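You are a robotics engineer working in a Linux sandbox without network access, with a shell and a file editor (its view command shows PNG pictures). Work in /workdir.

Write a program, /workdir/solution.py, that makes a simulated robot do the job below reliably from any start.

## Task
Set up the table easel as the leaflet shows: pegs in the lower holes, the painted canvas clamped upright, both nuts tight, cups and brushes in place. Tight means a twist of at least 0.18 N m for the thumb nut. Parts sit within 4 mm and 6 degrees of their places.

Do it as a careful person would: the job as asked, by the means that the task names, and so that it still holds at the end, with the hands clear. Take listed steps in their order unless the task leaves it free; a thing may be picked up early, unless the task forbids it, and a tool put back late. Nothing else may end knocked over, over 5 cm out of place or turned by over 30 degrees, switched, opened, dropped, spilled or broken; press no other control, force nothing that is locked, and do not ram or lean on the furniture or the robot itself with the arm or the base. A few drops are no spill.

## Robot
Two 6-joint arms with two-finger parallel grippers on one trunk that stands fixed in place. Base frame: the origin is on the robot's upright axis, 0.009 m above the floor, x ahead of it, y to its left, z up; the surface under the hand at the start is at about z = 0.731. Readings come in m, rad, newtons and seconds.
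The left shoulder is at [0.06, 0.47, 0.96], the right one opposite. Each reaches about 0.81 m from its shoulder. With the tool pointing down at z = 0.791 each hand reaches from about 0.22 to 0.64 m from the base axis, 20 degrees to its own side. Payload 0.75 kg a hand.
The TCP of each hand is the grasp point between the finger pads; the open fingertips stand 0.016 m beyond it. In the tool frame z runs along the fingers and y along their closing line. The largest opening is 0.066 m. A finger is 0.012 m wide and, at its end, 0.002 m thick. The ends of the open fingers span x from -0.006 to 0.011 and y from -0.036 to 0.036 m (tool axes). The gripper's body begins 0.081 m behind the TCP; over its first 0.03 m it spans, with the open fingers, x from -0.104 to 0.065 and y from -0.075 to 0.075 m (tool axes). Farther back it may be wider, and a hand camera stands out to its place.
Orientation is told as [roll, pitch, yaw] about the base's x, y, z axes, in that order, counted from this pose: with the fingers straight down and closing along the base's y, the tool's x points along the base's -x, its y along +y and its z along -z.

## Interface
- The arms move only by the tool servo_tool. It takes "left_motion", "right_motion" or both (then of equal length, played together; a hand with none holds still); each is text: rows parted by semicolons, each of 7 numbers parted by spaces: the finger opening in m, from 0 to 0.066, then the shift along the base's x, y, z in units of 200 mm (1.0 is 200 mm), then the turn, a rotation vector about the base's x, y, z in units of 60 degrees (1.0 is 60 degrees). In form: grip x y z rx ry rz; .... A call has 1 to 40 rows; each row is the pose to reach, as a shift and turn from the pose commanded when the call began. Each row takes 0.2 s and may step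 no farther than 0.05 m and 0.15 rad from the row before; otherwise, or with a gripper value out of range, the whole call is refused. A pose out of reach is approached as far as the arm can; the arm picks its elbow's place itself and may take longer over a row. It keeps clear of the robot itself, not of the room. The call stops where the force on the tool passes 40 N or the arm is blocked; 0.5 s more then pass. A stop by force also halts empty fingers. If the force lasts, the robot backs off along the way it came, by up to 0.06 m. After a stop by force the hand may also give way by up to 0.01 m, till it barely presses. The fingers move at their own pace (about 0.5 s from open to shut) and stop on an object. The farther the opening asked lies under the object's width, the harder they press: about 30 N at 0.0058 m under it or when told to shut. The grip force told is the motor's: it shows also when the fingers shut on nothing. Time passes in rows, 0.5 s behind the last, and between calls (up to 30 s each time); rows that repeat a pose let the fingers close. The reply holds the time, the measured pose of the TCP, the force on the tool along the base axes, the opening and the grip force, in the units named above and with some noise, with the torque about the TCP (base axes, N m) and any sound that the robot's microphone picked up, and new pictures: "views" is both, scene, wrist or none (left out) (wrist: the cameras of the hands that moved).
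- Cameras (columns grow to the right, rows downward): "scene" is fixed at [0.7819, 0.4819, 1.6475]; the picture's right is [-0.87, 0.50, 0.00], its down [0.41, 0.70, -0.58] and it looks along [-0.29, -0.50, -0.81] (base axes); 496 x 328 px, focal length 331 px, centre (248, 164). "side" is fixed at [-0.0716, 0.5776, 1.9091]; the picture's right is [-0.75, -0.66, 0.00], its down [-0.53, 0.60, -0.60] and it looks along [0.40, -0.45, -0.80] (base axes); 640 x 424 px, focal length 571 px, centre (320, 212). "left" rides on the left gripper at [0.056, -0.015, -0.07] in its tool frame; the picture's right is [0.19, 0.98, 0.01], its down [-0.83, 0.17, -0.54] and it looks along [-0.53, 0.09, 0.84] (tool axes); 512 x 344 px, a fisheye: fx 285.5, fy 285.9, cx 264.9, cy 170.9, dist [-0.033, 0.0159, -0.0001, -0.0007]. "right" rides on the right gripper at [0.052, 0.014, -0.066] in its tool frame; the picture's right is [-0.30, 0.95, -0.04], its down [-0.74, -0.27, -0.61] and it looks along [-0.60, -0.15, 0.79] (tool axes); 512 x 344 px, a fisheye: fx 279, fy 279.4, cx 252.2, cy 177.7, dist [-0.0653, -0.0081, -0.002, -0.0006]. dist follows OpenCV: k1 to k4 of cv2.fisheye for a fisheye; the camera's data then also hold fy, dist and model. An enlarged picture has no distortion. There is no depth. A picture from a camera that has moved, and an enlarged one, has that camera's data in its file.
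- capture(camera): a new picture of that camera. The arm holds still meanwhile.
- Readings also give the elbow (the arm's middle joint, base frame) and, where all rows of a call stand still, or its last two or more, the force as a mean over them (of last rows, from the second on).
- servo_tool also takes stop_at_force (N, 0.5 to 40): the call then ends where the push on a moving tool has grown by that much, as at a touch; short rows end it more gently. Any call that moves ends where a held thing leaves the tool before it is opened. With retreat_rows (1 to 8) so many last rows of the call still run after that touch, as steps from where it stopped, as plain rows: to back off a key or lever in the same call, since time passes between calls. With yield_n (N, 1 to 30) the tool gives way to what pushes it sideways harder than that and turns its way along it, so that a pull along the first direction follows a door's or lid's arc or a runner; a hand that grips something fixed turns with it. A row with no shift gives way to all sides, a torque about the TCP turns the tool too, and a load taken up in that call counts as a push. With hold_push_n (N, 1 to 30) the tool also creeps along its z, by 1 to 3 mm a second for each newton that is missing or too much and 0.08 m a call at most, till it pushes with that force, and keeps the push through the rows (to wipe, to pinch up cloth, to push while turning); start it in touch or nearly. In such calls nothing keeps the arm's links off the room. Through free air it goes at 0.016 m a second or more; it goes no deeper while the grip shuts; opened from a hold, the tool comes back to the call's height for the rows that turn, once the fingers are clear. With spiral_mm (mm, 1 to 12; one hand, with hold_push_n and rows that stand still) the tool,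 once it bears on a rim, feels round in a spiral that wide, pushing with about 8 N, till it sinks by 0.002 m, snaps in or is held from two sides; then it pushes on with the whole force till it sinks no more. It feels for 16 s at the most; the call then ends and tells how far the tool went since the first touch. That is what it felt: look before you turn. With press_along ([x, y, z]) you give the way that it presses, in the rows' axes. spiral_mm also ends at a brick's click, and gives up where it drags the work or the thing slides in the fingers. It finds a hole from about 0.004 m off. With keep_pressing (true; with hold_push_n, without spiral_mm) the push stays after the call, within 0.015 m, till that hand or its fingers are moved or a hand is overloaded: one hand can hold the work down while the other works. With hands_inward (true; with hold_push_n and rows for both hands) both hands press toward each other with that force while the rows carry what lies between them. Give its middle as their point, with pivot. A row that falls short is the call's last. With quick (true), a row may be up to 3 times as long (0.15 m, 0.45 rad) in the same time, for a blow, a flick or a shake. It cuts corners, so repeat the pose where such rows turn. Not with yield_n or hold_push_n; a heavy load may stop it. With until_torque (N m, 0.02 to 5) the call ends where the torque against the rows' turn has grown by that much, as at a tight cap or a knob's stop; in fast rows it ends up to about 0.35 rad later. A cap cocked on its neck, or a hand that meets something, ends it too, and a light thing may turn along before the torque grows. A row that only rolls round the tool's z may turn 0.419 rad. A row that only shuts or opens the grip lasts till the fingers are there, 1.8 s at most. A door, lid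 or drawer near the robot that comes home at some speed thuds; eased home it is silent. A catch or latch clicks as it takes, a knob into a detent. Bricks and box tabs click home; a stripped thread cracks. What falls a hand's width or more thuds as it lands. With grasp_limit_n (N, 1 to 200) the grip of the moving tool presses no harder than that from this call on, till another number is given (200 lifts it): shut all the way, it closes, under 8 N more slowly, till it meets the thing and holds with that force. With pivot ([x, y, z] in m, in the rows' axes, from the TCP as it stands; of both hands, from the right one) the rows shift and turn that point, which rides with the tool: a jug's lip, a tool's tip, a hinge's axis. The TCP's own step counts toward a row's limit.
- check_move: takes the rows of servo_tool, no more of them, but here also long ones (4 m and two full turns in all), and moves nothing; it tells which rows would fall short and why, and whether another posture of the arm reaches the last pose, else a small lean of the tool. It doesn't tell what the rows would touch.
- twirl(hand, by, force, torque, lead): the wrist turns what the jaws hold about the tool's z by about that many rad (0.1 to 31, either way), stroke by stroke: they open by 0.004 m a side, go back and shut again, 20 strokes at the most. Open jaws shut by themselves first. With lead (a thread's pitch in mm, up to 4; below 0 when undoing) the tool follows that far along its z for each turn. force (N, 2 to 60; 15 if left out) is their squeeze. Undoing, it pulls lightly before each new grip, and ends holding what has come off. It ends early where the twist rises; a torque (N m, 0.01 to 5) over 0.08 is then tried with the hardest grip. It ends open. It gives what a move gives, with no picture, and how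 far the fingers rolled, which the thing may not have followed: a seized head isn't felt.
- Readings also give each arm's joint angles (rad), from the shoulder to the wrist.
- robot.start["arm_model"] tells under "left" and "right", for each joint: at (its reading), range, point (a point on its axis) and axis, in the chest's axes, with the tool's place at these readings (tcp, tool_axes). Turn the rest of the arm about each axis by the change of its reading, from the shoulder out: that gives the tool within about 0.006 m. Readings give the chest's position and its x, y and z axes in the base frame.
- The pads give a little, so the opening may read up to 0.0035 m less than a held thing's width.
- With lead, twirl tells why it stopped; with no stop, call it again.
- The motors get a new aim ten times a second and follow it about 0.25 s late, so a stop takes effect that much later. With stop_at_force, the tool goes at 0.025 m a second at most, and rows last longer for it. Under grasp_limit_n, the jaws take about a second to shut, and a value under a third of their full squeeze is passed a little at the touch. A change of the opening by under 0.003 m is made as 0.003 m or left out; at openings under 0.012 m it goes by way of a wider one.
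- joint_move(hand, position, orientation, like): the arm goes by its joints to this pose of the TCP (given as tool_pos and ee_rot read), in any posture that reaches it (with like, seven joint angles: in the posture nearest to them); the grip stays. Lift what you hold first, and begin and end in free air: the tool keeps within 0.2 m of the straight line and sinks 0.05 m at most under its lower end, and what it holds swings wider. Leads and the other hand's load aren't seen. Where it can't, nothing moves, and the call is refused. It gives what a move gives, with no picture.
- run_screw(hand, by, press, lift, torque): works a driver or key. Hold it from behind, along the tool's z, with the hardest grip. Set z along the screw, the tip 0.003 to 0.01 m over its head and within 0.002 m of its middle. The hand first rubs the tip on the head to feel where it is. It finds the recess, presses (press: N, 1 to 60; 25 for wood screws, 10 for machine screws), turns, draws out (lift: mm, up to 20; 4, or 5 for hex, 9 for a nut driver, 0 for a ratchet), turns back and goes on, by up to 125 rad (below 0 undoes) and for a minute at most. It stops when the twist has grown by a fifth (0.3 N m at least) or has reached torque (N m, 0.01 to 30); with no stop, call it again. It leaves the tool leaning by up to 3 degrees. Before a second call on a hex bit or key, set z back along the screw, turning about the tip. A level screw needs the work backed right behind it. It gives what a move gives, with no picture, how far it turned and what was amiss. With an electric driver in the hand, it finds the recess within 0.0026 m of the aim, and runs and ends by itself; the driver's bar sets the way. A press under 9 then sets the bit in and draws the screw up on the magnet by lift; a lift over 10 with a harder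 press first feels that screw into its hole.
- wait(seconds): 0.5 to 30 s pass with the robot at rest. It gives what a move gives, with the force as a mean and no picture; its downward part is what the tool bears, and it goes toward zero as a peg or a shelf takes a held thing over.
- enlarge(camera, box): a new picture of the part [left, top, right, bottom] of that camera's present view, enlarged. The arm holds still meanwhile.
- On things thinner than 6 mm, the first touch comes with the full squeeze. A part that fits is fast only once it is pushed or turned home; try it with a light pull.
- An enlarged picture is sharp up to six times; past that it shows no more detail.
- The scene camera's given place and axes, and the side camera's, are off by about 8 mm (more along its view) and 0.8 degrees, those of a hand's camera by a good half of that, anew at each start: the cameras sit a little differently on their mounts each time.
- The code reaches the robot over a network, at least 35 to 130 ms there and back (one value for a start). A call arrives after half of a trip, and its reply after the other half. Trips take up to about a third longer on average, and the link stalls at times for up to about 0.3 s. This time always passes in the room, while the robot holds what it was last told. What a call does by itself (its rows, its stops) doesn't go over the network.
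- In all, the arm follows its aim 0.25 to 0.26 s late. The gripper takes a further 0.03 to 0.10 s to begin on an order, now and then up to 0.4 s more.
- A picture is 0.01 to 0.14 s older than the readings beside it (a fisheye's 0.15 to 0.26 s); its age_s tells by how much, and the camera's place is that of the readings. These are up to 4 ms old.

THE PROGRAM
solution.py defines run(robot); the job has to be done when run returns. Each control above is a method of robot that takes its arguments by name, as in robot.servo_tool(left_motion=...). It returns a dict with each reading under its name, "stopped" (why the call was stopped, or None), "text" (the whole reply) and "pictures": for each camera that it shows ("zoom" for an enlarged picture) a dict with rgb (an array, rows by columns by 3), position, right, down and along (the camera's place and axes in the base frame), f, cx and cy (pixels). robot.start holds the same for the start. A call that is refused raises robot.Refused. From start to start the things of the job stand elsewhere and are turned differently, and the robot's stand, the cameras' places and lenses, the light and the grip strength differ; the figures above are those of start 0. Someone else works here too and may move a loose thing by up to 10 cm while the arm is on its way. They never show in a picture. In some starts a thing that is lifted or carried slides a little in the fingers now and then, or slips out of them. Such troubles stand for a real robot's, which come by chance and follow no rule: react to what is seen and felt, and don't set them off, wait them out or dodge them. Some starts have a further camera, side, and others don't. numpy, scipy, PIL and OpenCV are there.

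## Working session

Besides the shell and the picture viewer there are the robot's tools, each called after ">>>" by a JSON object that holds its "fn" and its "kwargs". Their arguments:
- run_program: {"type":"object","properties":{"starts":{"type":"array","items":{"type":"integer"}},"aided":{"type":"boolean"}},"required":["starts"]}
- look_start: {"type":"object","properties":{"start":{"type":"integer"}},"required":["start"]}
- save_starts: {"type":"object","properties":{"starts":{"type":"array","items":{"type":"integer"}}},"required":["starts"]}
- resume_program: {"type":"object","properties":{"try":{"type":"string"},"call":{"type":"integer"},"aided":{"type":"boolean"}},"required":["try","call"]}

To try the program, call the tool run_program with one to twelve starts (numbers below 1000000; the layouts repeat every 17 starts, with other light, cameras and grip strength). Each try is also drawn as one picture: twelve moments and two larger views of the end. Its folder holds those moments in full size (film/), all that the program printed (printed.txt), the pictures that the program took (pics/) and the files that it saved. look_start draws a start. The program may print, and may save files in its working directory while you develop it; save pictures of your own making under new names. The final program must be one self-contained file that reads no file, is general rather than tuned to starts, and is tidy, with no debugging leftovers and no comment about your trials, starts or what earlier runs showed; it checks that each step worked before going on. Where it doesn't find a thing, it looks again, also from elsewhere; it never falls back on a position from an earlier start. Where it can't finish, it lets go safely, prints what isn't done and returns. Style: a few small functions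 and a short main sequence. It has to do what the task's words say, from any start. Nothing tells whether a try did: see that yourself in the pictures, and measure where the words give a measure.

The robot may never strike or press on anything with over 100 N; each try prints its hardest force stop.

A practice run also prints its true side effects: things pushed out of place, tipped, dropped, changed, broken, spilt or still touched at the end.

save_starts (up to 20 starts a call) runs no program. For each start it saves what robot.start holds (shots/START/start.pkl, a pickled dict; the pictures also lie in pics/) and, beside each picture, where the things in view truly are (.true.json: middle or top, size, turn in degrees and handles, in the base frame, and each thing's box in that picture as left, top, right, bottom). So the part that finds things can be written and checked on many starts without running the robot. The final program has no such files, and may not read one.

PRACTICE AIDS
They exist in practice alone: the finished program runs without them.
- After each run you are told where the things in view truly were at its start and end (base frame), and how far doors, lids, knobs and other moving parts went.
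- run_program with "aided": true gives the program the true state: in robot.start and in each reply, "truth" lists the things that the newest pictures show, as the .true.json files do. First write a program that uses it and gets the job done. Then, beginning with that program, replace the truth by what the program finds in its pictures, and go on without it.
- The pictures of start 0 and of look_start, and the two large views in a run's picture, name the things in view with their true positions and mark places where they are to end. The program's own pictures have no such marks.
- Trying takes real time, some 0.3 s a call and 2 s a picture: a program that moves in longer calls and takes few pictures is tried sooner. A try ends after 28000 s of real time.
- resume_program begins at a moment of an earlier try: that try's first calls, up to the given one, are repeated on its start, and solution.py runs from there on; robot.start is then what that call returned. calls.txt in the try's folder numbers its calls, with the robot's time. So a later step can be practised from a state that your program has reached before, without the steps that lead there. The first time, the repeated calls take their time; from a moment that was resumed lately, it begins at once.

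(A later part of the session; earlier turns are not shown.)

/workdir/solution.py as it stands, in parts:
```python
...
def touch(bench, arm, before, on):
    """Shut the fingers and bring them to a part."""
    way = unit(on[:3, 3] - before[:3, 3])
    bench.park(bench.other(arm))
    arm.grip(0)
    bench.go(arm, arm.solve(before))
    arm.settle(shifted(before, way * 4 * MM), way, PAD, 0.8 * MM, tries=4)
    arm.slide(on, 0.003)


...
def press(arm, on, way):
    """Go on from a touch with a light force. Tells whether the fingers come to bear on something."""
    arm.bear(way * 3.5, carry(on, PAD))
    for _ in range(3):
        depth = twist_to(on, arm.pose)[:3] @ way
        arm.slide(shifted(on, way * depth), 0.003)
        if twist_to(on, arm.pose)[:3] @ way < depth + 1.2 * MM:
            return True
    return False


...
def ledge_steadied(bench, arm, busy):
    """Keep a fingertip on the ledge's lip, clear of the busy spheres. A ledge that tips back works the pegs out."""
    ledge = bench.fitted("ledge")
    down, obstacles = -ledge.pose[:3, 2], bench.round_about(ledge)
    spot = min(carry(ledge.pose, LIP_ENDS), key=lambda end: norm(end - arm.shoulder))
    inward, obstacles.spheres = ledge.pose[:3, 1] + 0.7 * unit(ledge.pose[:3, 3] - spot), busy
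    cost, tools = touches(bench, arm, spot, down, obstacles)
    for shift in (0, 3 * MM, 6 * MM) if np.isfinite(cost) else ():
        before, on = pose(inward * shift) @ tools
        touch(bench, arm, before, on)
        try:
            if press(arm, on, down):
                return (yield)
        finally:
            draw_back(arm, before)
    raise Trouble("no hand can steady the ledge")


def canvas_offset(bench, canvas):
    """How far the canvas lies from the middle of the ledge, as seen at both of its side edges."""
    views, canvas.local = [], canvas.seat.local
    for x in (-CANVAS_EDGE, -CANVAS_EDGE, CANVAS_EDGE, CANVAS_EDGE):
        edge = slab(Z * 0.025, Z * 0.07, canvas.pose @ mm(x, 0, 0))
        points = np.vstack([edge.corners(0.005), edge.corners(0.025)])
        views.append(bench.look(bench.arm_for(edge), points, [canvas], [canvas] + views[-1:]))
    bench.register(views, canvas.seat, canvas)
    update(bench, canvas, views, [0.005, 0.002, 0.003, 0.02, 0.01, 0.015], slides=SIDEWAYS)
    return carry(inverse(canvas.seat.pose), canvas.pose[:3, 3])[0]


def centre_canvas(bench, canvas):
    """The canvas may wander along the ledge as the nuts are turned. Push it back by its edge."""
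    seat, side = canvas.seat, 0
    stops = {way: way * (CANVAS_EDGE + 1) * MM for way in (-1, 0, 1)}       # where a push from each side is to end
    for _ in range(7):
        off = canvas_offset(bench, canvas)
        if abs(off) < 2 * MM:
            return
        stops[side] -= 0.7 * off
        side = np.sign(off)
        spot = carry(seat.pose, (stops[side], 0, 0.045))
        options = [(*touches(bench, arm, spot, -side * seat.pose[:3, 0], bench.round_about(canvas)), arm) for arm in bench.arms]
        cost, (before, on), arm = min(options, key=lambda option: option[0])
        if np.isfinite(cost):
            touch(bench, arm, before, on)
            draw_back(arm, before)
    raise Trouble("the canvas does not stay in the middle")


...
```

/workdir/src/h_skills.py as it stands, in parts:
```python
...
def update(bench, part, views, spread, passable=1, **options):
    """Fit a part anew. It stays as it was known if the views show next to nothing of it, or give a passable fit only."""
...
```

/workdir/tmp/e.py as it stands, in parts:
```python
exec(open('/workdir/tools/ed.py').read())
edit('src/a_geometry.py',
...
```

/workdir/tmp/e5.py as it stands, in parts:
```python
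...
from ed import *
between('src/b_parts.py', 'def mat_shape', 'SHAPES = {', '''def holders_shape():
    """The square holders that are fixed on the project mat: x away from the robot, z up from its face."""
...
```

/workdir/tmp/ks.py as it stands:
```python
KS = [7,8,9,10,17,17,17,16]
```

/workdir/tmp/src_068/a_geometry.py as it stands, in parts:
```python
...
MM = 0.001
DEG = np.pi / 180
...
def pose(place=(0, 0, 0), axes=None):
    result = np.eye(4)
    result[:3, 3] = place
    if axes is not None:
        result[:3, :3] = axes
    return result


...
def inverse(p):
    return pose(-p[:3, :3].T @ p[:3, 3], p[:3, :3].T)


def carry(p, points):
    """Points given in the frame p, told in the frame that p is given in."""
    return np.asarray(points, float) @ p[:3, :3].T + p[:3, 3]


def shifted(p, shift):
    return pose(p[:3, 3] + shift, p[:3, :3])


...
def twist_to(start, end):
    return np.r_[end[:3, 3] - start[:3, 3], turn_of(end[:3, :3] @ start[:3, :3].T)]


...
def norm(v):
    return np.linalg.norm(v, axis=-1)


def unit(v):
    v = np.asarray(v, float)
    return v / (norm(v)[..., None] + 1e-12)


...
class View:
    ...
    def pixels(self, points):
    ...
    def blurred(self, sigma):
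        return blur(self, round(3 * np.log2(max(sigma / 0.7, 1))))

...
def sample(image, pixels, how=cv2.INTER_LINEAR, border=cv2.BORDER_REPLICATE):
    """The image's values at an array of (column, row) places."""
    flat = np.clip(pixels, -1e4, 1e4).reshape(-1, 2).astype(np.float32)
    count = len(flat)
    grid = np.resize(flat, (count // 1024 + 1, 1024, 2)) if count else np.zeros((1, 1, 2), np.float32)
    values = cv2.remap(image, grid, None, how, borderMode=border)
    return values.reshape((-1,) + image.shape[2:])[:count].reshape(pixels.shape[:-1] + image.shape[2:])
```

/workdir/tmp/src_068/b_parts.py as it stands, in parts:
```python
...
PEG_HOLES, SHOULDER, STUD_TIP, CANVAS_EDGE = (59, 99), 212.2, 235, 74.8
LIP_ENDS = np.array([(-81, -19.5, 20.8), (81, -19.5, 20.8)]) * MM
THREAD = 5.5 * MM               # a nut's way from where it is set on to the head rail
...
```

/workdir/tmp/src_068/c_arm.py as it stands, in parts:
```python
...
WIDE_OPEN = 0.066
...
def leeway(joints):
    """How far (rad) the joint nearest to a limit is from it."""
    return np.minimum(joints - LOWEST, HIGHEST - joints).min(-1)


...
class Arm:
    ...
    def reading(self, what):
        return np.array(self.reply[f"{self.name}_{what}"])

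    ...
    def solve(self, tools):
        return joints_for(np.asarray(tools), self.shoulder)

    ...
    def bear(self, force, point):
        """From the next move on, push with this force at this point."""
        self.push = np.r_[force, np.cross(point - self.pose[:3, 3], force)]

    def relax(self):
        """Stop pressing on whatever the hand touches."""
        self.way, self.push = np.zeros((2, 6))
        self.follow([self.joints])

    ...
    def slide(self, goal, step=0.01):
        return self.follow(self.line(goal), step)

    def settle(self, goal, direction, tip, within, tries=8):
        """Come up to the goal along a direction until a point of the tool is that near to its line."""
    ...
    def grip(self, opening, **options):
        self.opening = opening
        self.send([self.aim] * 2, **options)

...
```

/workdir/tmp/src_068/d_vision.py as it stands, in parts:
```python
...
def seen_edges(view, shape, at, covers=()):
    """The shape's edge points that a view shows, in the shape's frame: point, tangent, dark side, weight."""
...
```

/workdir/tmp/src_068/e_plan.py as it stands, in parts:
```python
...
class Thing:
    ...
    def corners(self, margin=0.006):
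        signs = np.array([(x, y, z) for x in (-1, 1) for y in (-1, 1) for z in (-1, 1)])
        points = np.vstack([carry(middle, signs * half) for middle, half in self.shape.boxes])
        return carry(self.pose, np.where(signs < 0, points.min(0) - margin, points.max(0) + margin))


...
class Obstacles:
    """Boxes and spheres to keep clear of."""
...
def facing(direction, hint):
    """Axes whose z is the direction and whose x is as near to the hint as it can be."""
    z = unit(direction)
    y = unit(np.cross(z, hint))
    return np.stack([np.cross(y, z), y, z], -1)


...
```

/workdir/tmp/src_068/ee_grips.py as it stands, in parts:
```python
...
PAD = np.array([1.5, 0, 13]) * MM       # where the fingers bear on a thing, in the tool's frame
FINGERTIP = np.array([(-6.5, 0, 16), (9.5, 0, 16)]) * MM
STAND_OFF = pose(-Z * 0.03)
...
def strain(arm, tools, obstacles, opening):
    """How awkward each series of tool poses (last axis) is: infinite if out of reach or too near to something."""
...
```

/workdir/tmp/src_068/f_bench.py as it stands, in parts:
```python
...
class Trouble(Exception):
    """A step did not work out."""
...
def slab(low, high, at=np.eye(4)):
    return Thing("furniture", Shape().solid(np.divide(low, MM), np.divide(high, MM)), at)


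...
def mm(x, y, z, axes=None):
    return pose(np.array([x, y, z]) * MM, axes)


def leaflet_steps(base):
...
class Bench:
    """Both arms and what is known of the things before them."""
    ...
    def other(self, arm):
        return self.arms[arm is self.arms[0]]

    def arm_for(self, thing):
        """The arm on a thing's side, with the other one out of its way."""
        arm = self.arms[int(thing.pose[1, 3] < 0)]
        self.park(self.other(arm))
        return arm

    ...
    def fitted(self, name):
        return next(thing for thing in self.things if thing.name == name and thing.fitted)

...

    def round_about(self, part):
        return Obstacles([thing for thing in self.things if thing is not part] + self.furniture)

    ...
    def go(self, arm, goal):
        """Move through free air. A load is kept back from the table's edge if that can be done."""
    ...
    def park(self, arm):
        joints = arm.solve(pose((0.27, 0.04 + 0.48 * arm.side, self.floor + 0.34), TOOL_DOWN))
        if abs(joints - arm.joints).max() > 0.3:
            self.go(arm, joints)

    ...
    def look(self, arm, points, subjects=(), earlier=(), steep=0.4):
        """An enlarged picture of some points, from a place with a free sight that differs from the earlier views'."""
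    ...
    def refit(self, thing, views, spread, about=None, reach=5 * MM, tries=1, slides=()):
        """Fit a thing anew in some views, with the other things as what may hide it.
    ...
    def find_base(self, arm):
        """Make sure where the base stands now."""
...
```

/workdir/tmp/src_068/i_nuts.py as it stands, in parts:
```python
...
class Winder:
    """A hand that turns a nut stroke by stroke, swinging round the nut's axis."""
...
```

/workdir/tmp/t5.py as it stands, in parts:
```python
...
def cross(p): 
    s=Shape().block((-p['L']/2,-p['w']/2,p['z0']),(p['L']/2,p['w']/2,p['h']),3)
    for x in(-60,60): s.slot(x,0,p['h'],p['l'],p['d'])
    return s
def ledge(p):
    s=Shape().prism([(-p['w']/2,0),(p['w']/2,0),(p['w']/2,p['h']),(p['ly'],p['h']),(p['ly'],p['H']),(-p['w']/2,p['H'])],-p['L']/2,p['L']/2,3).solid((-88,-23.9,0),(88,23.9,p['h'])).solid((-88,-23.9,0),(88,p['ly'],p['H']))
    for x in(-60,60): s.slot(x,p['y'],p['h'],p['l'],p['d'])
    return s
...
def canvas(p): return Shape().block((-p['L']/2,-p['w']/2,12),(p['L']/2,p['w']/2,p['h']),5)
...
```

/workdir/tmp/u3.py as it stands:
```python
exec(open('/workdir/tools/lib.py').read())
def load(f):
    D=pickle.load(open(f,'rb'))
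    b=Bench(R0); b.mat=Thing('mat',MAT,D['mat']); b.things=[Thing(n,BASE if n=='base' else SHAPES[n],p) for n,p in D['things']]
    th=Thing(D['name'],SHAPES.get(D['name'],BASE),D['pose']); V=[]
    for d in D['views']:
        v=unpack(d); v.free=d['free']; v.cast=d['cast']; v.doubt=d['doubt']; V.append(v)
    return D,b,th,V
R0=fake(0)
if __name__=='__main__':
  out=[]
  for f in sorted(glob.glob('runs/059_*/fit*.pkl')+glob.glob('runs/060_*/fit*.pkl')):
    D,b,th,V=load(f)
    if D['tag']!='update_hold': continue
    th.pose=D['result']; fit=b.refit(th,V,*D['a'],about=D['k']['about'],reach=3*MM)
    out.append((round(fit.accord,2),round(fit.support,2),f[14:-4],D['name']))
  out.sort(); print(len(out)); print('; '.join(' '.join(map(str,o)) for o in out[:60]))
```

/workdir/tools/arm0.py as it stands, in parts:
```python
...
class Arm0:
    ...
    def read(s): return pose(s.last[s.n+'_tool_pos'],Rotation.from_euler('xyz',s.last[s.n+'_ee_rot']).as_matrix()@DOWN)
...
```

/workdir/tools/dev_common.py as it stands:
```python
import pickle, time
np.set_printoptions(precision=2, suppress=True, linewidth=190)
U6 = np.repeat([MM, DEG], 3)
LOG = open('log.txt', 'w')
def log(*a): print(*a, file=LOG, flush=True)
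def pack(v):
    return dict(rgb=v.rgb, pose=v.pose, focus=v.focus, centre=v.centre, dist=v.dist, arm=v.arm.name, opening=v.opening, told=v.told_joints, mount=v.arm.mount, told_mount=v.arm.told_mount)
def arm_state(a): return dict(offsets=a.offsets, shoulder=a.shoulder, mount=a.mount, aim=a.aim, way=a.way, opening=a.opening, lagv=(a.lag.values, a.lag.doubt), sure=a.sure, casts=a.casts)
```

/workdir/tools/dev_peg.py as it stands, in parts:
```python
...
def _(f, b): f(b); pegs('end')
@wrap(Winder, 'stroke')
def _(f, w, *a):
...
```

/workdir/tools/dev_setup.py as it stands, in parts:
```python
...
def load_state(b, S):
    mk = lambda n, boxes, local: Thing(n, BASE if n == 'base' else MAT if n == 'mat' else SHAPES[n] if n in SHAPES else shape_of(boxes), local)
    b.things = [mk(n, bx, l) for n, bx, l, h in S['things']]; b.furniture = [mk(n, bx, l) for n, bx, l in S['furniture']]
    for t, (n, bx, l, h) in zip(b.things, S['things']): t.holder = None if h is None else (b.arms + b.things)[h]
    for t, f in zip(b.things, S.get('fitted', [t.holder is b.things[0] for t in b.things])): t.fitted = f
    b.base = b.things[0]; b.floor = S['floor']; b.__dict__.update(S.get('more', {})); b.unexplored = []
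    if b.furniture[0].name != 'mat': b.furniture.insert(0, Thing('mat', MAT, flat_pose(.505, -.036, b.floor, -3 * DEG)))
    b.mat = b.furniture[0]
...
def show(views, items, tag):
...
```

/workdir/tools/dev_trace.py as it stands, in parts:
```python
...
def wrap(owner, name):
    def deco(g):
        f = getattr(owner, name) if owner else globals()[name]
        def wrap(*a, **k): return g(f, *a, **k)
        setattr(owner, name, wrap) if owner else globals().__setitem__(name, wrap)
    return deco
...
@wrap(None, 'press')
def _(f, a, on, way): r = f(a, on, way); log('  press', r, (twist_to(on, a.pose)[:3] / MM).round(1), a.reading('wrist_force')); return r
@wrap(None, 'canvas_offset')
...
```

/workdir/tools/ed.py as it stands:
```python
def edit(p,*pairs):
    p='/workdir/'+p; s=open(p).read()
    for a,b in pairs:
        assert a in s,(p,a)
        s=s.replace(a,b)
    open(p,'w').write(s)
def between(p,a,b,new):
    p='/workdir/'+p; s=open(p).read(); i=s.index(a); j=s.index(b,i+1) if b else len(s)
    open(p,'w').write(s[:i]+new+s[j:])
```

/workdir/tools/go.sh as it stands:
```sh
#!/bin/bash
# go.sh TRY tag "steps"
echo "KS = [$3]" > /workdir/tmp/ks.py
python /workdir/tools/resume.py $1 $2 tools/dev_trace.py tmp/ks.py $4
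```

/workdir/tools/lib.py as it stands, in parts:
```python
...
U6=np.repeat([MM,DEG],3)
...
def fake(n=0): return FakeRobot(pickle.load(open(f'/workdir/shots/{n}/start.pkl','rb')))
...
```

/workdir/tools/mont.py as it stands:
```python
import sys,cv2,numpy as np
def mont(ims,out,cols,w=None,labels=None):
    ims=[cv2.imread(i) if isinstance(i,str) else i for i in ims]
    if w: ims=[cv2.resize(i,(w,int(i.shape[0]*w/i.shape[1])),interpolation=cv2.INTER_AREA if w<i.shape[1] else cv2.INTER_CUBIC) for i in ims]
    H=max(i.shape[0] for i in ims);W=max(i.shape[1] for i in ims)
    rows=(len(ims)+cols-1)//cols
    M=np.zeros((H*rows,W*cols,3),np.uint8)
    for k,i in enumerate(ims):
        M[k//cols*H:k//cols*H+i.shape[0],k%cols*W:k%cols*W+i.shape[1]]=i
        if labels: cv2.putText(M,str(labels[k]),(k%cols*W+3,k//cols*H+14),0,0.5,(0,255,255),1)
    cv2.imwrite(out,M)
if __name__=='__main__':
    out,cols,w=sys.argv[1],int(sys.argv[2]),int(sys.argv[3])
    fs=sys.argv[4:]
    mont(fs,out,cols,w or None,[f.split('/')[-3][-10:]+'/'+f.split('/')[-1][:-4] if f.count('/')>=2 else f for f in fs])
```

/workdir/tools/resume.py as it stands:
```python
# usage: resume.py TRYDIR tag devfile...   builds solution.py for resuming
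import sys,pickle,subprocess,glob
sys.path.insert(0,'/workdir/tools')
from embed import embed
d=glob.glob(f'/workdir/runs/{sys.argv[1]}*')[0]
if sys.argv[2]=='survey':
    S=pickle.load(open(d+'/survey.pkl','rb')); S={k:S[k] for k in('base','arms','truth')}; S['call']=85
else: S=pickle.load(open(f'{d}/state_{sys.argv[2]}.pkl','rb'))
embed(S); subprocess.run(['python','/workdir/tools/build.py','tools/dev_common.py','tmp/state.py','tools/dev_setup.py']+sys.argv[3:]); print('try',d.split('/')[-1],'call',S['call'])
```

```bash
cd /workdir && cat > tmp/c2.py <<'E'
import sys; sys.path.insert(0,'/workdir/tmp')
from u3 import *
for f in sorted(glob.glob('runs/068_*/fit*.pkl')+glob.glob('runs/067_*/fit*.pkl')):
    D=pickle.load(open(f,'rb'))
    if D['tag']!='canvas_offset': continue
    D,b,th,V=load(f)
    covers=[(o.shape,o.pose) for o in b.things]; offs=np.arange(-20,20.1,.5); P=[]
    for v in V:
        img=v.blurred(2.5); p=[]
        pt,tg=seen_edges(v,th.shape,th.pose,covers)[:2]; pt=pt[abs(tg[:,2])>.9]
        tones=sample(img,v.pixels(carry(th.pose,pt+np.arange(-20.25,20.3,.5)[:,None,None]*X*MM)))
        P.append(norm(np.diff(np.log(tones+12),axis=0)).mean(1))
    P=np.array(P); S=cv2.GaussianBlur(np.sqrt(P).sum(0)[None],(0,0),3)[0]
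    print(f[14:],offs[P.argmax(1)],P.max(1),offs[S.argmax()],(S.max()/np.median(S)).round(2))
    for v in V: v.rgb=cv2.GaussianBlur(np.float32(v.rgb),(0,0),3); v.doubt=v.doubt*4
    F=b.refit(th,V,[0.01,0.001,0.001,.01,.01,.01],slides=[mm(s,0,0) for s in range(-15,16,3)])
    print('      ',(twist_to(np.eye(4),inverse(th.pose)@F.pose)/U6).round(1),round(F.support,2),F.count,round(F.merit,2),(norm(F.values[6:].reshape(-1,3))/MM).round(1))
E
python tmp/c2.py
```

```text
108/fit015.pkl [ 1.  -0.5 -2.   1. ] [0.25 0.26 0.26 0.23] 0.5 1.87
       [ 0.6  0.1 -0.  -0.2 -0.   0. ] 0.85 286 0.81 [0.  1.3 0.  0.1]
108/fit016.pkl [ 0.   1.  -0.5  0. ] [0.25 0.17 0.14 0.31] 0.5 1.81
       [ 0.4  0.2 -0.  -0.2 -0.   0. ] 0.91 345 0.87 [0.7 0.2 0.1 0.2]
108/fit017.pkl [-0.5  1.5 -0.5  1.5] [0.26 0.26 0.15 0.17] 0.5 1.96
       [ 0.5  0.3 -0.  -0.3  0.   0. ] 0.78 381 0.75 [1.  0.2 0.1 0.4]
108/fit018.pkl [-0.5  2.5 -0.5  1. ] [0.26 0.26 0.15 0.24] 0.5 1.82
       [ 0.3  0.1 -0.  -0.2 -0.1  0.1] 0.87 342 0.84 [0.7 0.1 0.  0.2]
104/fit077.pkl [2.5 7.  4.5 1. ] [0.23 0.17 0.12 0.17] 3.0 2.34
       [ 4.9 -0.1 -0.   0.   0.  -0. ] 0.27 267 0.26 [0.2 0.3 0.2 0.3]
105/fit057.pkl [ 2.   2.   5.5 -0.5] [0.46 0.33 0.16 0.31] 1.5 2.03
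       [ 1.2  0.  -0.  -0.1 -0.   0. ] 0.47 254 0.45 [0.8 0.2 0.  0.6]
105/fit058.pkl [ 4.   2.   2.  -0.5] [0.47 0.29 0.14 0.35] 2.0 1.96
       [ 2.  -0.   0.  -0.1 -0.1  0. ] 0.53 283 0.5 [1.5 0.2 0.1 1.2]
105/fit059.pkl [-4.  -4.  -5.5 -8.5] [0.47 0.39 0.23 0.18] -4.5 2.29
       [-3.   0.  -0.  -0.1 -0.   0. ] 0.61 260 0.58 [1.1 1.2 1.8 0. ]
106/fit076.pkl [4.5 4.  2.  1.5] [0.49 0.53 0.2  0.28] 3.5 2.37
       [ 3.4  0.   0.  -0.  -0.1 -0. ] 0.7 268 0.66 [0.7 0.2 0.1 0.8]
106/fit077.pkl [ 4.   3.5 -1.   1. ] [0.5  0.49 0.32 0.35] 2.0 3.12
       [ 1.1  0.  -0.  -0.1 -0.  -0. ] 0.71 221 0.67 [0.4 1.6 1.9 0.1]
106/fit078.pkl [2. 2. 0. 0.] [0.49 0.48 0.2  0.3 ] 1.0 2.64
       [ 0.6 -0.   0.  -0.1  0.1 -0. ] 0.55 269 0.52 [1.1 0.9 0.1 0.3]
109/fit073.pkl [ 3.   1.5 -1.5  0.5] [0.48 0.29 0.3  0.3 ] 1.5 2.15
       [ 1.7  0.   0.  -0.1 -0.  -0. ] 0.67 272 0.63 [0.9 0.  0.2 0.4]
111/fit076.pkl [-0.5  1.  -2.  -2. ] [0.32 0.34 0.22 0.27] 0.0 2.08
       [-1.4 -0.1 -0.  -0.1 -0.1 -0. ] 0.57 274 0.54 [0.8 0.9 0.1 0.1]
112/fit071.pkl [ 2.   0.  -1.  -2.5] [0.5  0.36 0.22 0.19] 0.0 2.67
       [-0.  -0.   0.  -0.1  0.   0. ] 0.77 245 0.72 [1.6 0.4 0.8 0.7]
113/fit098.pkl [4.5 3.5 3.5 1.5] [0.24 0.15 0.18 0.24] 3.0 2.6
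       [ 4.   0.1 -0.   0.1  0.1  0. ] 0.38 245 0.35 [0.2 0.  0.  1.2]
117/fit069.pkl [ 3.5  0.5 -1.  -1.5] [0.46 0.24 0.45 0.19] 0.5 2.27
       [ 0.3  0.  -0.  -0.1  0.1 -0. ] 0.73 278 0.7 [0.2 0.1 1.1 0.2]
```

```bash
cd /workdir && cat > tmp/h1.py <<'E'
exec(open('/workdir/tools/lib.py').read())
os.chdir('/workdir/tmp'); exec(open('/workdir/tools/dev_common.py').read())
def bench_at(d,tag):
    S=pickle.load(open(f'{d}/state_{tag}.pkl','rb')); b=Bench(fake(0))
    for a,s in zip(b.arms,S['arms']): a.__dict__.update(s)
    load_state(b,S); return b
if __name__=='__main__':
  for d in sorted(glob.glob('/workdir/runs/066_*')+glob.glob('/workdir/runs/068_*')):
    for k in (9,10):
        b=bench_at(d,f'n{k}'); seat=leaflet_steps(b.base)[k]
        nut=min((t for t in b.things if t.name=='nut'),key=lambda t:norm(t.pose[:3,3]-seat.pose[:3,3]))
        w=Winder(b,nut,seat.pose@pose(-Z*THREAD)); arm=b.other(w.arm); ledge=b.fitted('ledge')
        ob=b.round_about(ledge); ob.spheres=w.room; L=ledge.pose[:3,:3]
        spot=min(carry(ledge.pose,LIP_ENDS),key=lambda e:norm(e-arm.shoulder)); way=-L[:,2]; out=[]
        for dev in (10,20,35):
            n=6000; x=unit(L[:,1]*b.chance.choice([-1,1],n)[:,None]+b.chance.normal(size=(n,3))*dev*DEG*.6)
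            z=unit(way+b.chance.normal(size=(n,3))*.8); z=unit(z-x*(x*z).sum(1)[:,None]); axes=facing(z,x)
            axes=axes[(axes[:,:,2]@way>.3)&(abs(axes[:,:,0]@L[:,1])>np.cos(dev*DEG))]
            tools=np.tile(np.eye(4),(len(axes),1,1)); tools[:,:3,:3]=axes; tools[:,:3,3]=spot-axes@FINGERTIP.mean(0)
            series=np.stack([pose(-way*.018)@tools@STAND_OFF,pose(-way*.018)@tools,tools],1)
            c=strain(arm,series,ob,0); i=c.argmin(); out.append(f'{dev}: {c[i]:.2f} z{(axes[i,:,2]@L).round(2)} x{(axes[i,:,0]@L).round(2)}')
        print(d[-3:],k,arm.name,'end',np.sign(carry(inverse(ledge.pose),spot)[0]),*out,flush=True)
E
python tmp/h1.py
```

```text
Traceback (most recent call last):
  File "/workdir/tmp/h1.py", line 10, in <module>
    b=bench_at(d,f'n{k}'); seat=leaflet_steps(b.base)[k]
  File "/workdir/tmp/h1.py", line 6, in bench_at
    load_state(b,S); return b
    ^^^^^^^^^^
NameError: name 'load_state' is not defined
```

```bash
cd /workdir && sed -i "s#exec(open('/workdir/tools/dev_common.py').read())#exec(open('/workdir/tools/dev_common.py').read()+open('/workdir/tools/dev_setup.py').read())#" tmp/h1.py && python tmp/h1.py | sed 's/  */ /g; s/0\./\./g'
```

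```text
102 9 right end 1.0 10: .33 z[-.85 .17 -.5 ] x[-.15 -.99 -.09] 20: .30 z[-.84 .26 -.48] x[-.27 -.96 -.05] 35: .26 z[-.8 .51 -.3 ] x[ .56 .82 -.09]
102 10 left end -1.0 10: .32 z[ .91 .11 -.4 ] x[ .13 -.99 .03] 20: .30 z[ .92 .21 -.32] x[ .23 -.97 . ] 35: .30 z[ .9 .1 -.41] x[ .26 -.9 .35]
103 9 left end -1.0 10: .40 z[ .83 .16 -.54] x[ .14 -.99 -.08] 20: .33 z[ .8 .3 -.52] x[ .34 -.94 -.03] 35: .31 z[ .81 .31 -.5 ] x[ .45 -.87 .18]
103 10 left end -1.0 10: .40 z[ .83 .16 -.54] x[ .14 -.99 -.08] 20: .33 z[ .83 .33 -.44] x[ .29 -.94 -.17] 35: .31 z[ .81 .31 -.5 ] x[ .45 -.87 .18]
107 9 right end 1.0 10: .31 z[-.89 -.07 -.44] x[ .01 -.99 .15] 20: .30 z[-.86 .01 -.51] x[-.17 -.95 .26] 35: .28 z[-.87 .02 -.49] x[-.29 -.84 .47]
107 10 left end -1.0 10: .30 z[ .93 .15 -.34] x[ .12 -.99 -.1 ] 20: .29 z[ .91 .24 -.33] x[ .28 -.96 .08] 35: .28 z[ .92 .11 -.38] x[ .26 -.89 .38]
108 9 left end 1.0 10: .39 z[-.77 -.14 -.63] x[-.05 .99 -.15] 20: .38 z[-.78 -.16 -.6 ] x[-.05 -.95 .32] 35: .36 z[-.76 -.09 -.64] x[ .24 .88 -.41]
108 10 right end -1.0 10: .30 z[ .9 .11 -.42] x[-.15 .99 -.06] 20: .28 z[ .83 .22 -.52] x[ .31 -.95 .09] 35: .27 z[ .66 .31 -.68] x[-.47 .88 -.06]
110 9 left end -1.0 10: .38 z[ .95 -.07 -.31] x[ .07 1. -.02] 20: .38 z[ .95 -.1 -.3 ] x[ . -.95 .31] 35: .34 z[ .5 .49 -.71] x[-.45 .85 .27]
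110 10 left end -1.0 10: .38 z[ .95 -.07 -.31] x[-.02 -.99 .14] 20: .37 z[ .95 -.05 -.31] x[ .06 -.94 .33] 35: .35 z[ .54 .48 -.69] x[ .53 -.83 -.16]
114 9 left end 1.0 10: .30 z[-.94 .15 -.3 ] x[.14 .99 .06] 20: .29 z[-.93 .18 -.32] x[-.23 -.96 .14] 35: .27 z[-.67 .48 -.57] x[.52 .85 .1 ]
114 10 left end 1.0 10: .30 z[-.94 .15 -.3 ] x[.14 .99 .06] 20: .29 z[-.93 .18 -.32] x[-.23 -.96 .14] 35: .27 z[-.67 .48 -.57] x[.52 .85 .1 ]
116 9 left end 1.0 10: .34 z[-.87 .16 -.46] x[.14 .99 .08] 20: .33 z[-.9 .13 -.41] x[ .25 .94 -.24] 35: .31 z[-.88 .16 -.45] x[ .37 .83 -.43]
116 10 left end 1.0 10: .34 z[-.87 .16 -.46] x[.14 .99 .08] 20: .33 z[-.9 .13 -.41] x[ .25 .94 -.24] 35: .31 z[-.88 .16 -.45] x[ .37 .83 -.43]
118 9 right end 1.0 10: .29 z[-.92 .15 -.36] x[-.15 -.99 -.02] 20: .27 z[-.9 .27 -.35] x[-.24 -.96 -.12] 35: .26 z[-.86 .42 -.31] x[-.39 -.91 -.15]
118 10 left end -1.0 10: .31 z[ .95 .09 -.31] x[ .04 -.99 -.16] 20: .31 z[ .95 .1 -.3 ] x[ .04 -.98 -.2 ] 35: .30 z[ .94 .17 -.31] x[ .24 -.95 .19]
104 9 right end 1.0 10: .31 z[-.94 .15 -.31] x[ .16 .99 -. ] 20: .30 z[-.91 .23 -.33] x[-.21 -.97 -.11] 35: .29 z[-.87 .39 -.3 ] x[-.47 -.83 .31]
104 10 right end 1.0 10: .31 z[-.94 .15 -.31] x[ .16 .99 -. ] 20: .30 z[-.91 .23 -.33] x[-.21 -.97 -.11] 35: .29 z[-.87 .39 -.3 ] x[-.47 -.83 .31]
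105 9 right end 1.0 10: .28 z[-.92 .14 -.37] x[-.16 -.99 .03] 20: .28 z[-.9 .3 -.33] x[-.32 -.95 .02] 35: .27 z[-.88 .35 -.33] x[-.42 -.89 .17]
105 10 left end -1.0 10: .30 z[ .88 .14 -.45] x[ .16 -.99 .02] 20: .28 z[ .91 .25 -.32] x[ .29 -.95 .07] 35: .28 z[ .87 .21 -.44] x[ .4 -.82 .41]
106 9 right end 1.0 10: .32 z[-.85 .17 -.5 ] x[-.15 -.99 -.09] 20: .30 z[-.91 .26 -.33] x[-.24 -.97 -.09] 35: .28 z[-.9 .21 -.39] x[-.36 -.87 .35]
106 10 right end 1.0 10: .32 z[-.85 .17 -.5 ] x[-.15 -.99 -.09] 20: .30 z[-.91 .26 -.33] x[-.24 -.97 -.09] 35: .28 z[-.9 .21 -.39] x[-.36 -.87 .35]
109 9 right end 1.0 10: .31 z[-.89 -.07 -.45] x[ .01 -.99 .15] 20: .31 z[-.9 . -.44] x[-.14 -.95 .27] 35: .30 z[-.9 -.02 -.43] x[-.15 -.91 .37]
109 10 left end -1.0 10: .29 z[ .92 .15 -.36] x[ .15 -.99 -.04] 20: .27 z[ .91 .23 -.34] x[ .27 -.96 .08] 35: .26 z[ .9 .26 -.34] x[ .35 -.91 .23]
111 9 right end 1.0 10: .32 z[-.91 .16 -.38] x[-.17 -.99 -.02] 20: .28 z[-.87 .33 -.37] x[.28 .94 .16] 35: .26 z[-.84 .28 -.47] x[-.46 -.83 .32]
111 10 left end -1.0 10: .32 z[ .9 -.07 -.43] x[-. -.99 .16] 20: .31 z[ .89 -.13 -.43] x[ . -.96 .29] 35: .29 z[ .89 -.06 -.44] x[ .2 -.82 .53]
112 9 right end 1.0 10: .30 z[-.92 .14 -.35] x[-.15 -.99 -.02] 20: .28 z[-.91 .27 -.32] x[-.24 -.96 -.12] 35: .26 z[-.87 .38 -.31] x[-.47 -.82 .31]
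112 10 left end -1.0 10: .30 z[ .92 .15 -.37] x[-.15 .99 .04] 20: .27 z[ .91 .29 -.3 ] x[ .32 -.95 .07] 35: .28 z[ .93 .2 -.3 ] x[ .26 -.95 .19]
113 9 right end 1.0 10: .29 z[-.91 .17 -.38] x[-.17 -.99 -.02] 20: .26 z[-.87 .33 -.37] x[.29 .94 .16] 35: .24 z[-.84 .28 -.46] x[-.46 -.83 .33]
113 10 left end -1.0 10: .32 z[ .94 -.09 -.32] x[-.06 -.99 .08] 20: .32 z[ .94 -.09 -.34] x[-.08 -1. .06] 35: .31 z[ .91 -.17 -.39] x[ .07 -.84 .54]
117 9 right end 1.0 10: .31 z[-.92 .16 -.37] x[-.17 -.99 -.02] 20: .28 z[-.84 .26 -.49] x[-.27 -.96 -.05] 35: .26 z[-.82 .41 -.39] x[-.46 -.89 .04]
117 10 left end -1.0 10: .31 z[ .95 .04 -.3 ] x[-.06 1. -.05] 20: .30 z[ .94 .12 -.31] x[ .17 -.98 .12] 35: .29 z[ .94 -.01 -.35] x[ .18 -.84 .51]
```

```bash
cd /workdir && cat > src/hh_touch.py <<'E'


# ---------------------------------------------------------------- pressing with the fingertips

def touches(arm, spot, way, across, obstacles):
    """The cost of bringing the edge of shut fingertips along a way across a spot, and the tool's poses before and on it."""
    slants = np.repeat(np.arange(-60, 61, 3) * DEG, 2)
    axes = facing(way + np.outer(np.tan(slants), np.cross(way, across)), np.resize([across, -across], (len(slants), 3)))
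    tools = np.array([pose(spot - turned @ FINGERTIP.mean(0), turned) for turned in axes])
    series = np.stack([pose(-way * 0.018) @ tools @ STAND_OFF, pose(-way * 0.018) @ tools, tools], 1)
    costs = strain(arm, series, obstacles, 0) + 0.3 * slants ** 2
    return costs.min(), series[costs.argmin(), 1:]


def touch(bench, arm, before, on):
    """Shut the fingers and bring them to a part."""
    way = unit(on[:3, 3] - before[:3, 3])
    bench.park(bench.other(arm))
    arm.grip(0)
    bench.go(arm, arm.solve(before))
    arm.settle(shifted(before, way * 4 * MM), way, PAD, 0.8 * MM, tries=4)
    arm.slide(on, 0.003)


def draw_back(arm, before):
    arm.relax()
    arm.slide(before)
    arm.slide(before @ STAND_OFF)
    arm.opening = WIDE_OPEN / 2


def press(arm, way):
    """Go on from a touch with a light force. Tells whether the fingers come to bear on something."""
    arm.bear(way * 2, carry(arm.pose, PAD))
    for _ in range(4):
        start = arm.pose
        arm.slide(shifted(start, way * 1.5 * MM), 0.003)
        if twist_to(start, arm.pose)[:3] @ way < 1.5 * MM:
            return True
    return False


@contextlib.contextmanager
def ledge_steadied(bench, arm, busy):
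    """Keep the fingertips on the ledge's lip, clear of the busy spheres. A ledge that tips back works the pegs out."""
    ledge = bench.fitted("ledge")
    down, obstacles = -ledge.pose[:3, 2], bench.round_about(ledge)
    obstacles.spheres = busy
    end = np.sign(carry(inverse(ledge.pose), arm.shoulder)[0])
    for inward in (0, 4 * MM):
        spot = carry(ledge.pose, (LIP_END - X * inward) * (end, 1, 1))
        cost, (before, on) = touches(arm, spot, down, ledge.pose[:3, 1], obstacles)
        if np.isfinite(cost):
            touch(bench, arm, before, on)
            try:
                if press(arm, down):
                    return (yield)
            finally:
                draw_back(arm, before)
    raise Trouble("no hand can steady the ledge")


def edge_shift(bench, view, part):
    """How far along its x a part's plumb edges lie from where they are expected in a view."""
    covers = [(thing.shape, thing.pose) for thing in bench.things if thing is not part]
    point, tangent = seen_edges(view, part.shape, part.pose, covers)[:2]
    point, shifts = point[abs(tangent[:, 2]) > 0.9], np.arange(-20, 20, 0.5) * MM
    if len(point) < 10:
        return np.nan
    tones = sample(view.blurred(2.5), view.pixels(carry(part.pose, point + shifts[:, None, None] * X)))
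    return shifts[norm(np.gradient(np.log(tones + 12), axis=0)).sum(1).argmax()]


def canvas_offset(bench, canvas):
    """How far the canvas lies from the middle of the ledge, as seen at both of its side edges."""
    views, canvas.local = [], canvas.seat.local
    for x in (-CANVAS_EDGE, -CANVAS_EDGE, CANVAS_EDGE, CANVAS_EDGE):
        edge = slab(Z * 0.025, Z * 0.07, canvas.pose @ mm(x, 0, 0))
        points = np.vstack([edge.corners(0.005), edge.corners(0.025)])
        views.append(bench.look(bench.arm_for(edge), points, [canvas], [canvas] + views[-1:]))
    offset = np.nanmedian([edge_shift(bench, view, canvas) for view in views])
    if np.isnan(offset):
        raise Trouble("the canvas is not to be seen")
    canvas.pose = canvas.pose @ pose(X * offset)
    return offset


def centre_canvas(bench, canvas):
    """The canvas may wander along the ledge as the nuts are turned. Push it back by its edge."""
    stops, side = {way: way * (CANVAS_EDGE + 1) * MM for way in (-1, 0, 1)}, 0      # where a push from each side is to end
    for _ in range(7):
        offset = canvas_offset(bench, canvas)
        if abs(offset) < 2 * MM:
            return
        stops[side] -= 0.7 * offset
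        side, home = np.sign(offset), canvas.seat.pose
        spot, obstacles = carry(home, (stops[side], 0, 0.05)), bench.round_about(canvas)
        options = [(*touches(arm, spot, -side * home[:3, 0], home[:3, 1], obstacles), arm) for arm in bench.arms]
        cost, (before, on), arm = min(options, key=lambda option: option[0])
        if np.isfinite(cost):
            touch(bench, arm, before, on)
            draw_back(arm, before)
            bench.find_base(arm)
    raise Trouble("the canvas does not stay in the middle")
E
python - <<'E'
exec(open('/workdir/tools/ed.py').read())
edit('src/b_parts.py',("LIP_ENDS = np.array([(-81, -19.5, 20.8), (81, -19.5, 20.8)]) * MM","LIP_END = np.array([79, -20, 20.8]) * MM"))
E
cat > tmp/h2.py <<'E'
import sys; sys.path.insert(0,'/workdir/tmp')
from h1 import *
for d in sorted(glob.glob('/workdir/runs/066_*')+glob.glob('/workdir/runs/068_*')):
    out=[]
    for k in (9,10):
        b=bench_at(d,f'n{k}'); seat=leaflet_steps(b.base)[k]
        nut=min((t for t in b.things if t.name=='nut'),key=lambda t:norm(t.pose[:3,3]-seat.pose[:3,3]))
        w=Winder(b,nut,seat.pose@pose(-Z*THREAD)); arm=b.other(w.arm); ledge=b.fitted('ledge')
        ob=b.round_about(ledge); ob.spheres=w.room; L=ledge.pose[:3,:3]; end=np.sign(carry(inverse(ledge.pose),arm.shoulder)[0])
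        for inw in (0,4*MM):
            c,(be,on)=touches(arm,carry(ledge.pose,(LIP_END-X*inw)*(end,1,1)),-L[:,2],L[:,1],ob)
            out.append(f'{arm.name[0]} {c:.2f} {np.arccos(-on[:3,2]@L[:,2])/DEG:.0f} lee{leeway(arm.solve(on)):.2f} |')
    b=bench_at(d,'end'); cv=b.fitted('canvas'); H=leaflet_steps(b.base)[6].pose
    for side in (-1,1):
        c,(be,on)=min((touches(a,carry(H,(side*.075,0,.05)),-side*H[:3,0],H[:3,1],b.round_about(cv)) for a in b.arms),key=lambda o:o[0])
        out.append(f'cv {c:.2f} {np.arcsin(-on[:3,2]@H[:3,2])/DEG:.0f}')
    print(d[-3:],*out,flush=True)
E
python tmp/h2.py
```

```text
102 r 0.62 48 lee0.45 | r 1.38 54 lee0.44 | l 0.60 48 lee0.54 | l 1.26 60 lee0.51 | cv 0.36 9 cv 0.40 9
103 l 0.82 54 lee0.23 | l 1.43 60 lee0.23 | l 0.78 48 lee0.22 | l 1.43 60 lee0.23 | cv 0.58 18 cv 0.32 6
107 r 0.60 48 lee0.55 | r 1.23 60 lee0.67 | l 0.58 48 lee0.60 | l 1.24 60 lee0.61 | cv 0.33 9 cv 0.31 6Traceback (most recent call last):
  File "/workdir/tmp/h2.py", line 13, in <module>
    b=bench_at(d,'end'); cv=b.fitted('canvas'); H=leaflet_steps(b.base)[6].pose
                            ~~~~~~~~^^^^^^^^^^
  File "/workdir/src/f_bench.py", line 91, in fitted
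    return next(thing for thing in self.things if thing.name == name and thing.fitted)
StopIteration
```

```bash
cd /workdir && python - <<'E'
exec(open('/workdir/tools/ed.py').read())
edit('src/f_bench.py',("""    def round_about(self, part):
        return Obstacles([thing for thing in self.things if thing is not part] + self.furniture)""","""    def round_about(self, *parts):
        return Obstacles([thing for thing in self.things if thing not in parts] + self.furniture)"""))
edit('src/hh_touch.py',("bench.round_about(ledge)",'bench.round_about(ledge, bench.fitted("canvas"))'))
edit('tmp/h2.py',("b.round_about(ledge)","b.round_about(ledge,b.fitted('canvas'))"),("    b=bench_at(d,'end'); cv","    b=bench_at(d,'end' if d[-3:]!='108' else 's15'); cv"))
E
python tmp/h2.py
```

```text
102 r 0.56 48 lee0.45 | r 0.56 51 lee0.44 | l 0.45 51 lee0.54 | l 0.46 54 lee0.53 | cv 0.36 9 cv 0.40 9
103 l 0.69 60 lee0.24 | l 0.70 60 lee0.23 | l 0.62 51 lee0.23 | l 0.63 54 lee0.23 | cv 0.58 18 cv 0.32 6
107 r 0.44 51 lee0.57 | r 0.45 54 lee0.59 | l 0.44 51 lee0.60 | l 0.44 54 lee0.61 | cv 0.33 9 cv 0.31 6
108 l 0.52 51 lee0.36 | l 0.54 54 lee0.34 | r 0.52 54 lee0.38 | r 0.52 54 lee0.38 | cv 0.31 9 cv 0.40 15
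110 l 0.67 51 lee0.20 | l 0.73 54 lee0.17 | l 0.61 51 lee0.24 | l 0.65 54 lee0.22 | cv 0.37 9 cv 0.38 12
114 l 0.68 60 lee0.28 | l 0.69 60 lee0.27 | l 0.68 60 lee0.28 | l 0.69 60 lee0.27 | cv 0.36 12 cv 0.39 6
116 l 0.64 60 lee0.29 | l 0.64 60 lee0.29 | l 0.64 60 lee0.29 | l 0.64 60 lee0.29 | cv 0.32 9 cv 0.34 9
118 r 0.42 51 lee0.67 | r 0.43 54 lee0.66 | l 0.46 51 lee0.50 | l 0.47 54 lee0.50 | cv 0.33 6 cv 0.33 6
104 r 0.45 51 lee0.53 | r 0.46 54 lee0.52 | r 0.48 54 lee0.52 | r 0.50 57 lee0.51 | cv 0.32 6 cv 0.36 9
105 r 0.43 51 lee0.64 | r 0.43 54 lee0.65 | l 0.44 51 lee0.58 | l 0.45 54 lee0.57 | cv 0.35 6 cv 0.32 6
106 r 0.46 51 lee0.49 | r 0.48 54 lee0.48 | r 0.47 51 lee0.48 | r 0.48 54 lee0.48 | cv 0.30 6 cv 0.38 6
109 r 0.47 54 lee0.49 | r 0.47 54 lee0.49 | l 0.43 51 lee0.65 | l 0.43 54 lee0.66 | cv 0.32 6 cv 0.32 6
111 r 0.46 51 lee0.49 | r 0.48 54 lee0.48 | l 0.49 54 lee0.43 | l 0.50 54 lee0.42 | cv 0.32 -0 cv 0.39 9
112 r 0.43 51 lee0.62 | r 0.44 54 lee0.60 | l 0.44 51 lee0.59 | l 0.44 54 lee0.61 | cv 0.33 9 cv 0.34 9
113 r 0.42 51 lee0.66 | r 0.44 54 lee0.65 | l 0.59 60 lee0.38 | l 0.60 60 lee0.37 | cv 0.35 15 cv 0.34 9
117 r 0.45 51 lee0.53 | r 0.46 54 lee0.52 | l 0.50 51 lee0.39 | l 0.50 54 lee0.40 | cv 0.32 6 cv 0.37 6
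```

```bash
cd /workdir && python - <<'E'
exec(open('/workdir/tools/ed.py').read())
edit('tools/dev_trace.py',("def _(f, a, on, way): r = f(a, on, way); log('  press', r, (twist_to(on, a.pose)[:3] / MM).round(1), a.reading('wrist_force')); return r",
"""def _(f, a, way): n = a.robot.n; r = f(a, way); log('  press', r, a.robot.n - n, (twist_to(a.on, a.pose)[:3] / MM).round(1), a.reading('wrist_force')); return r
@wrap(None, 'edge_shift')
def _(f, b, v, p): r = f(b, v, p); log('    edge', round(r / MM, 1)); show([v], [(p.shape, p.pose @ pose(X * np.nan_to_num(r)))], 'edge'); return r"""))
edit('tools/dev_peg.py',("'stroke')","'resists')"))
E
tools/go.sh 068_start113 n9 "9,16" tools/dev_peg.py
```

```text
2582 lines
try 068_start113 call 1059
```

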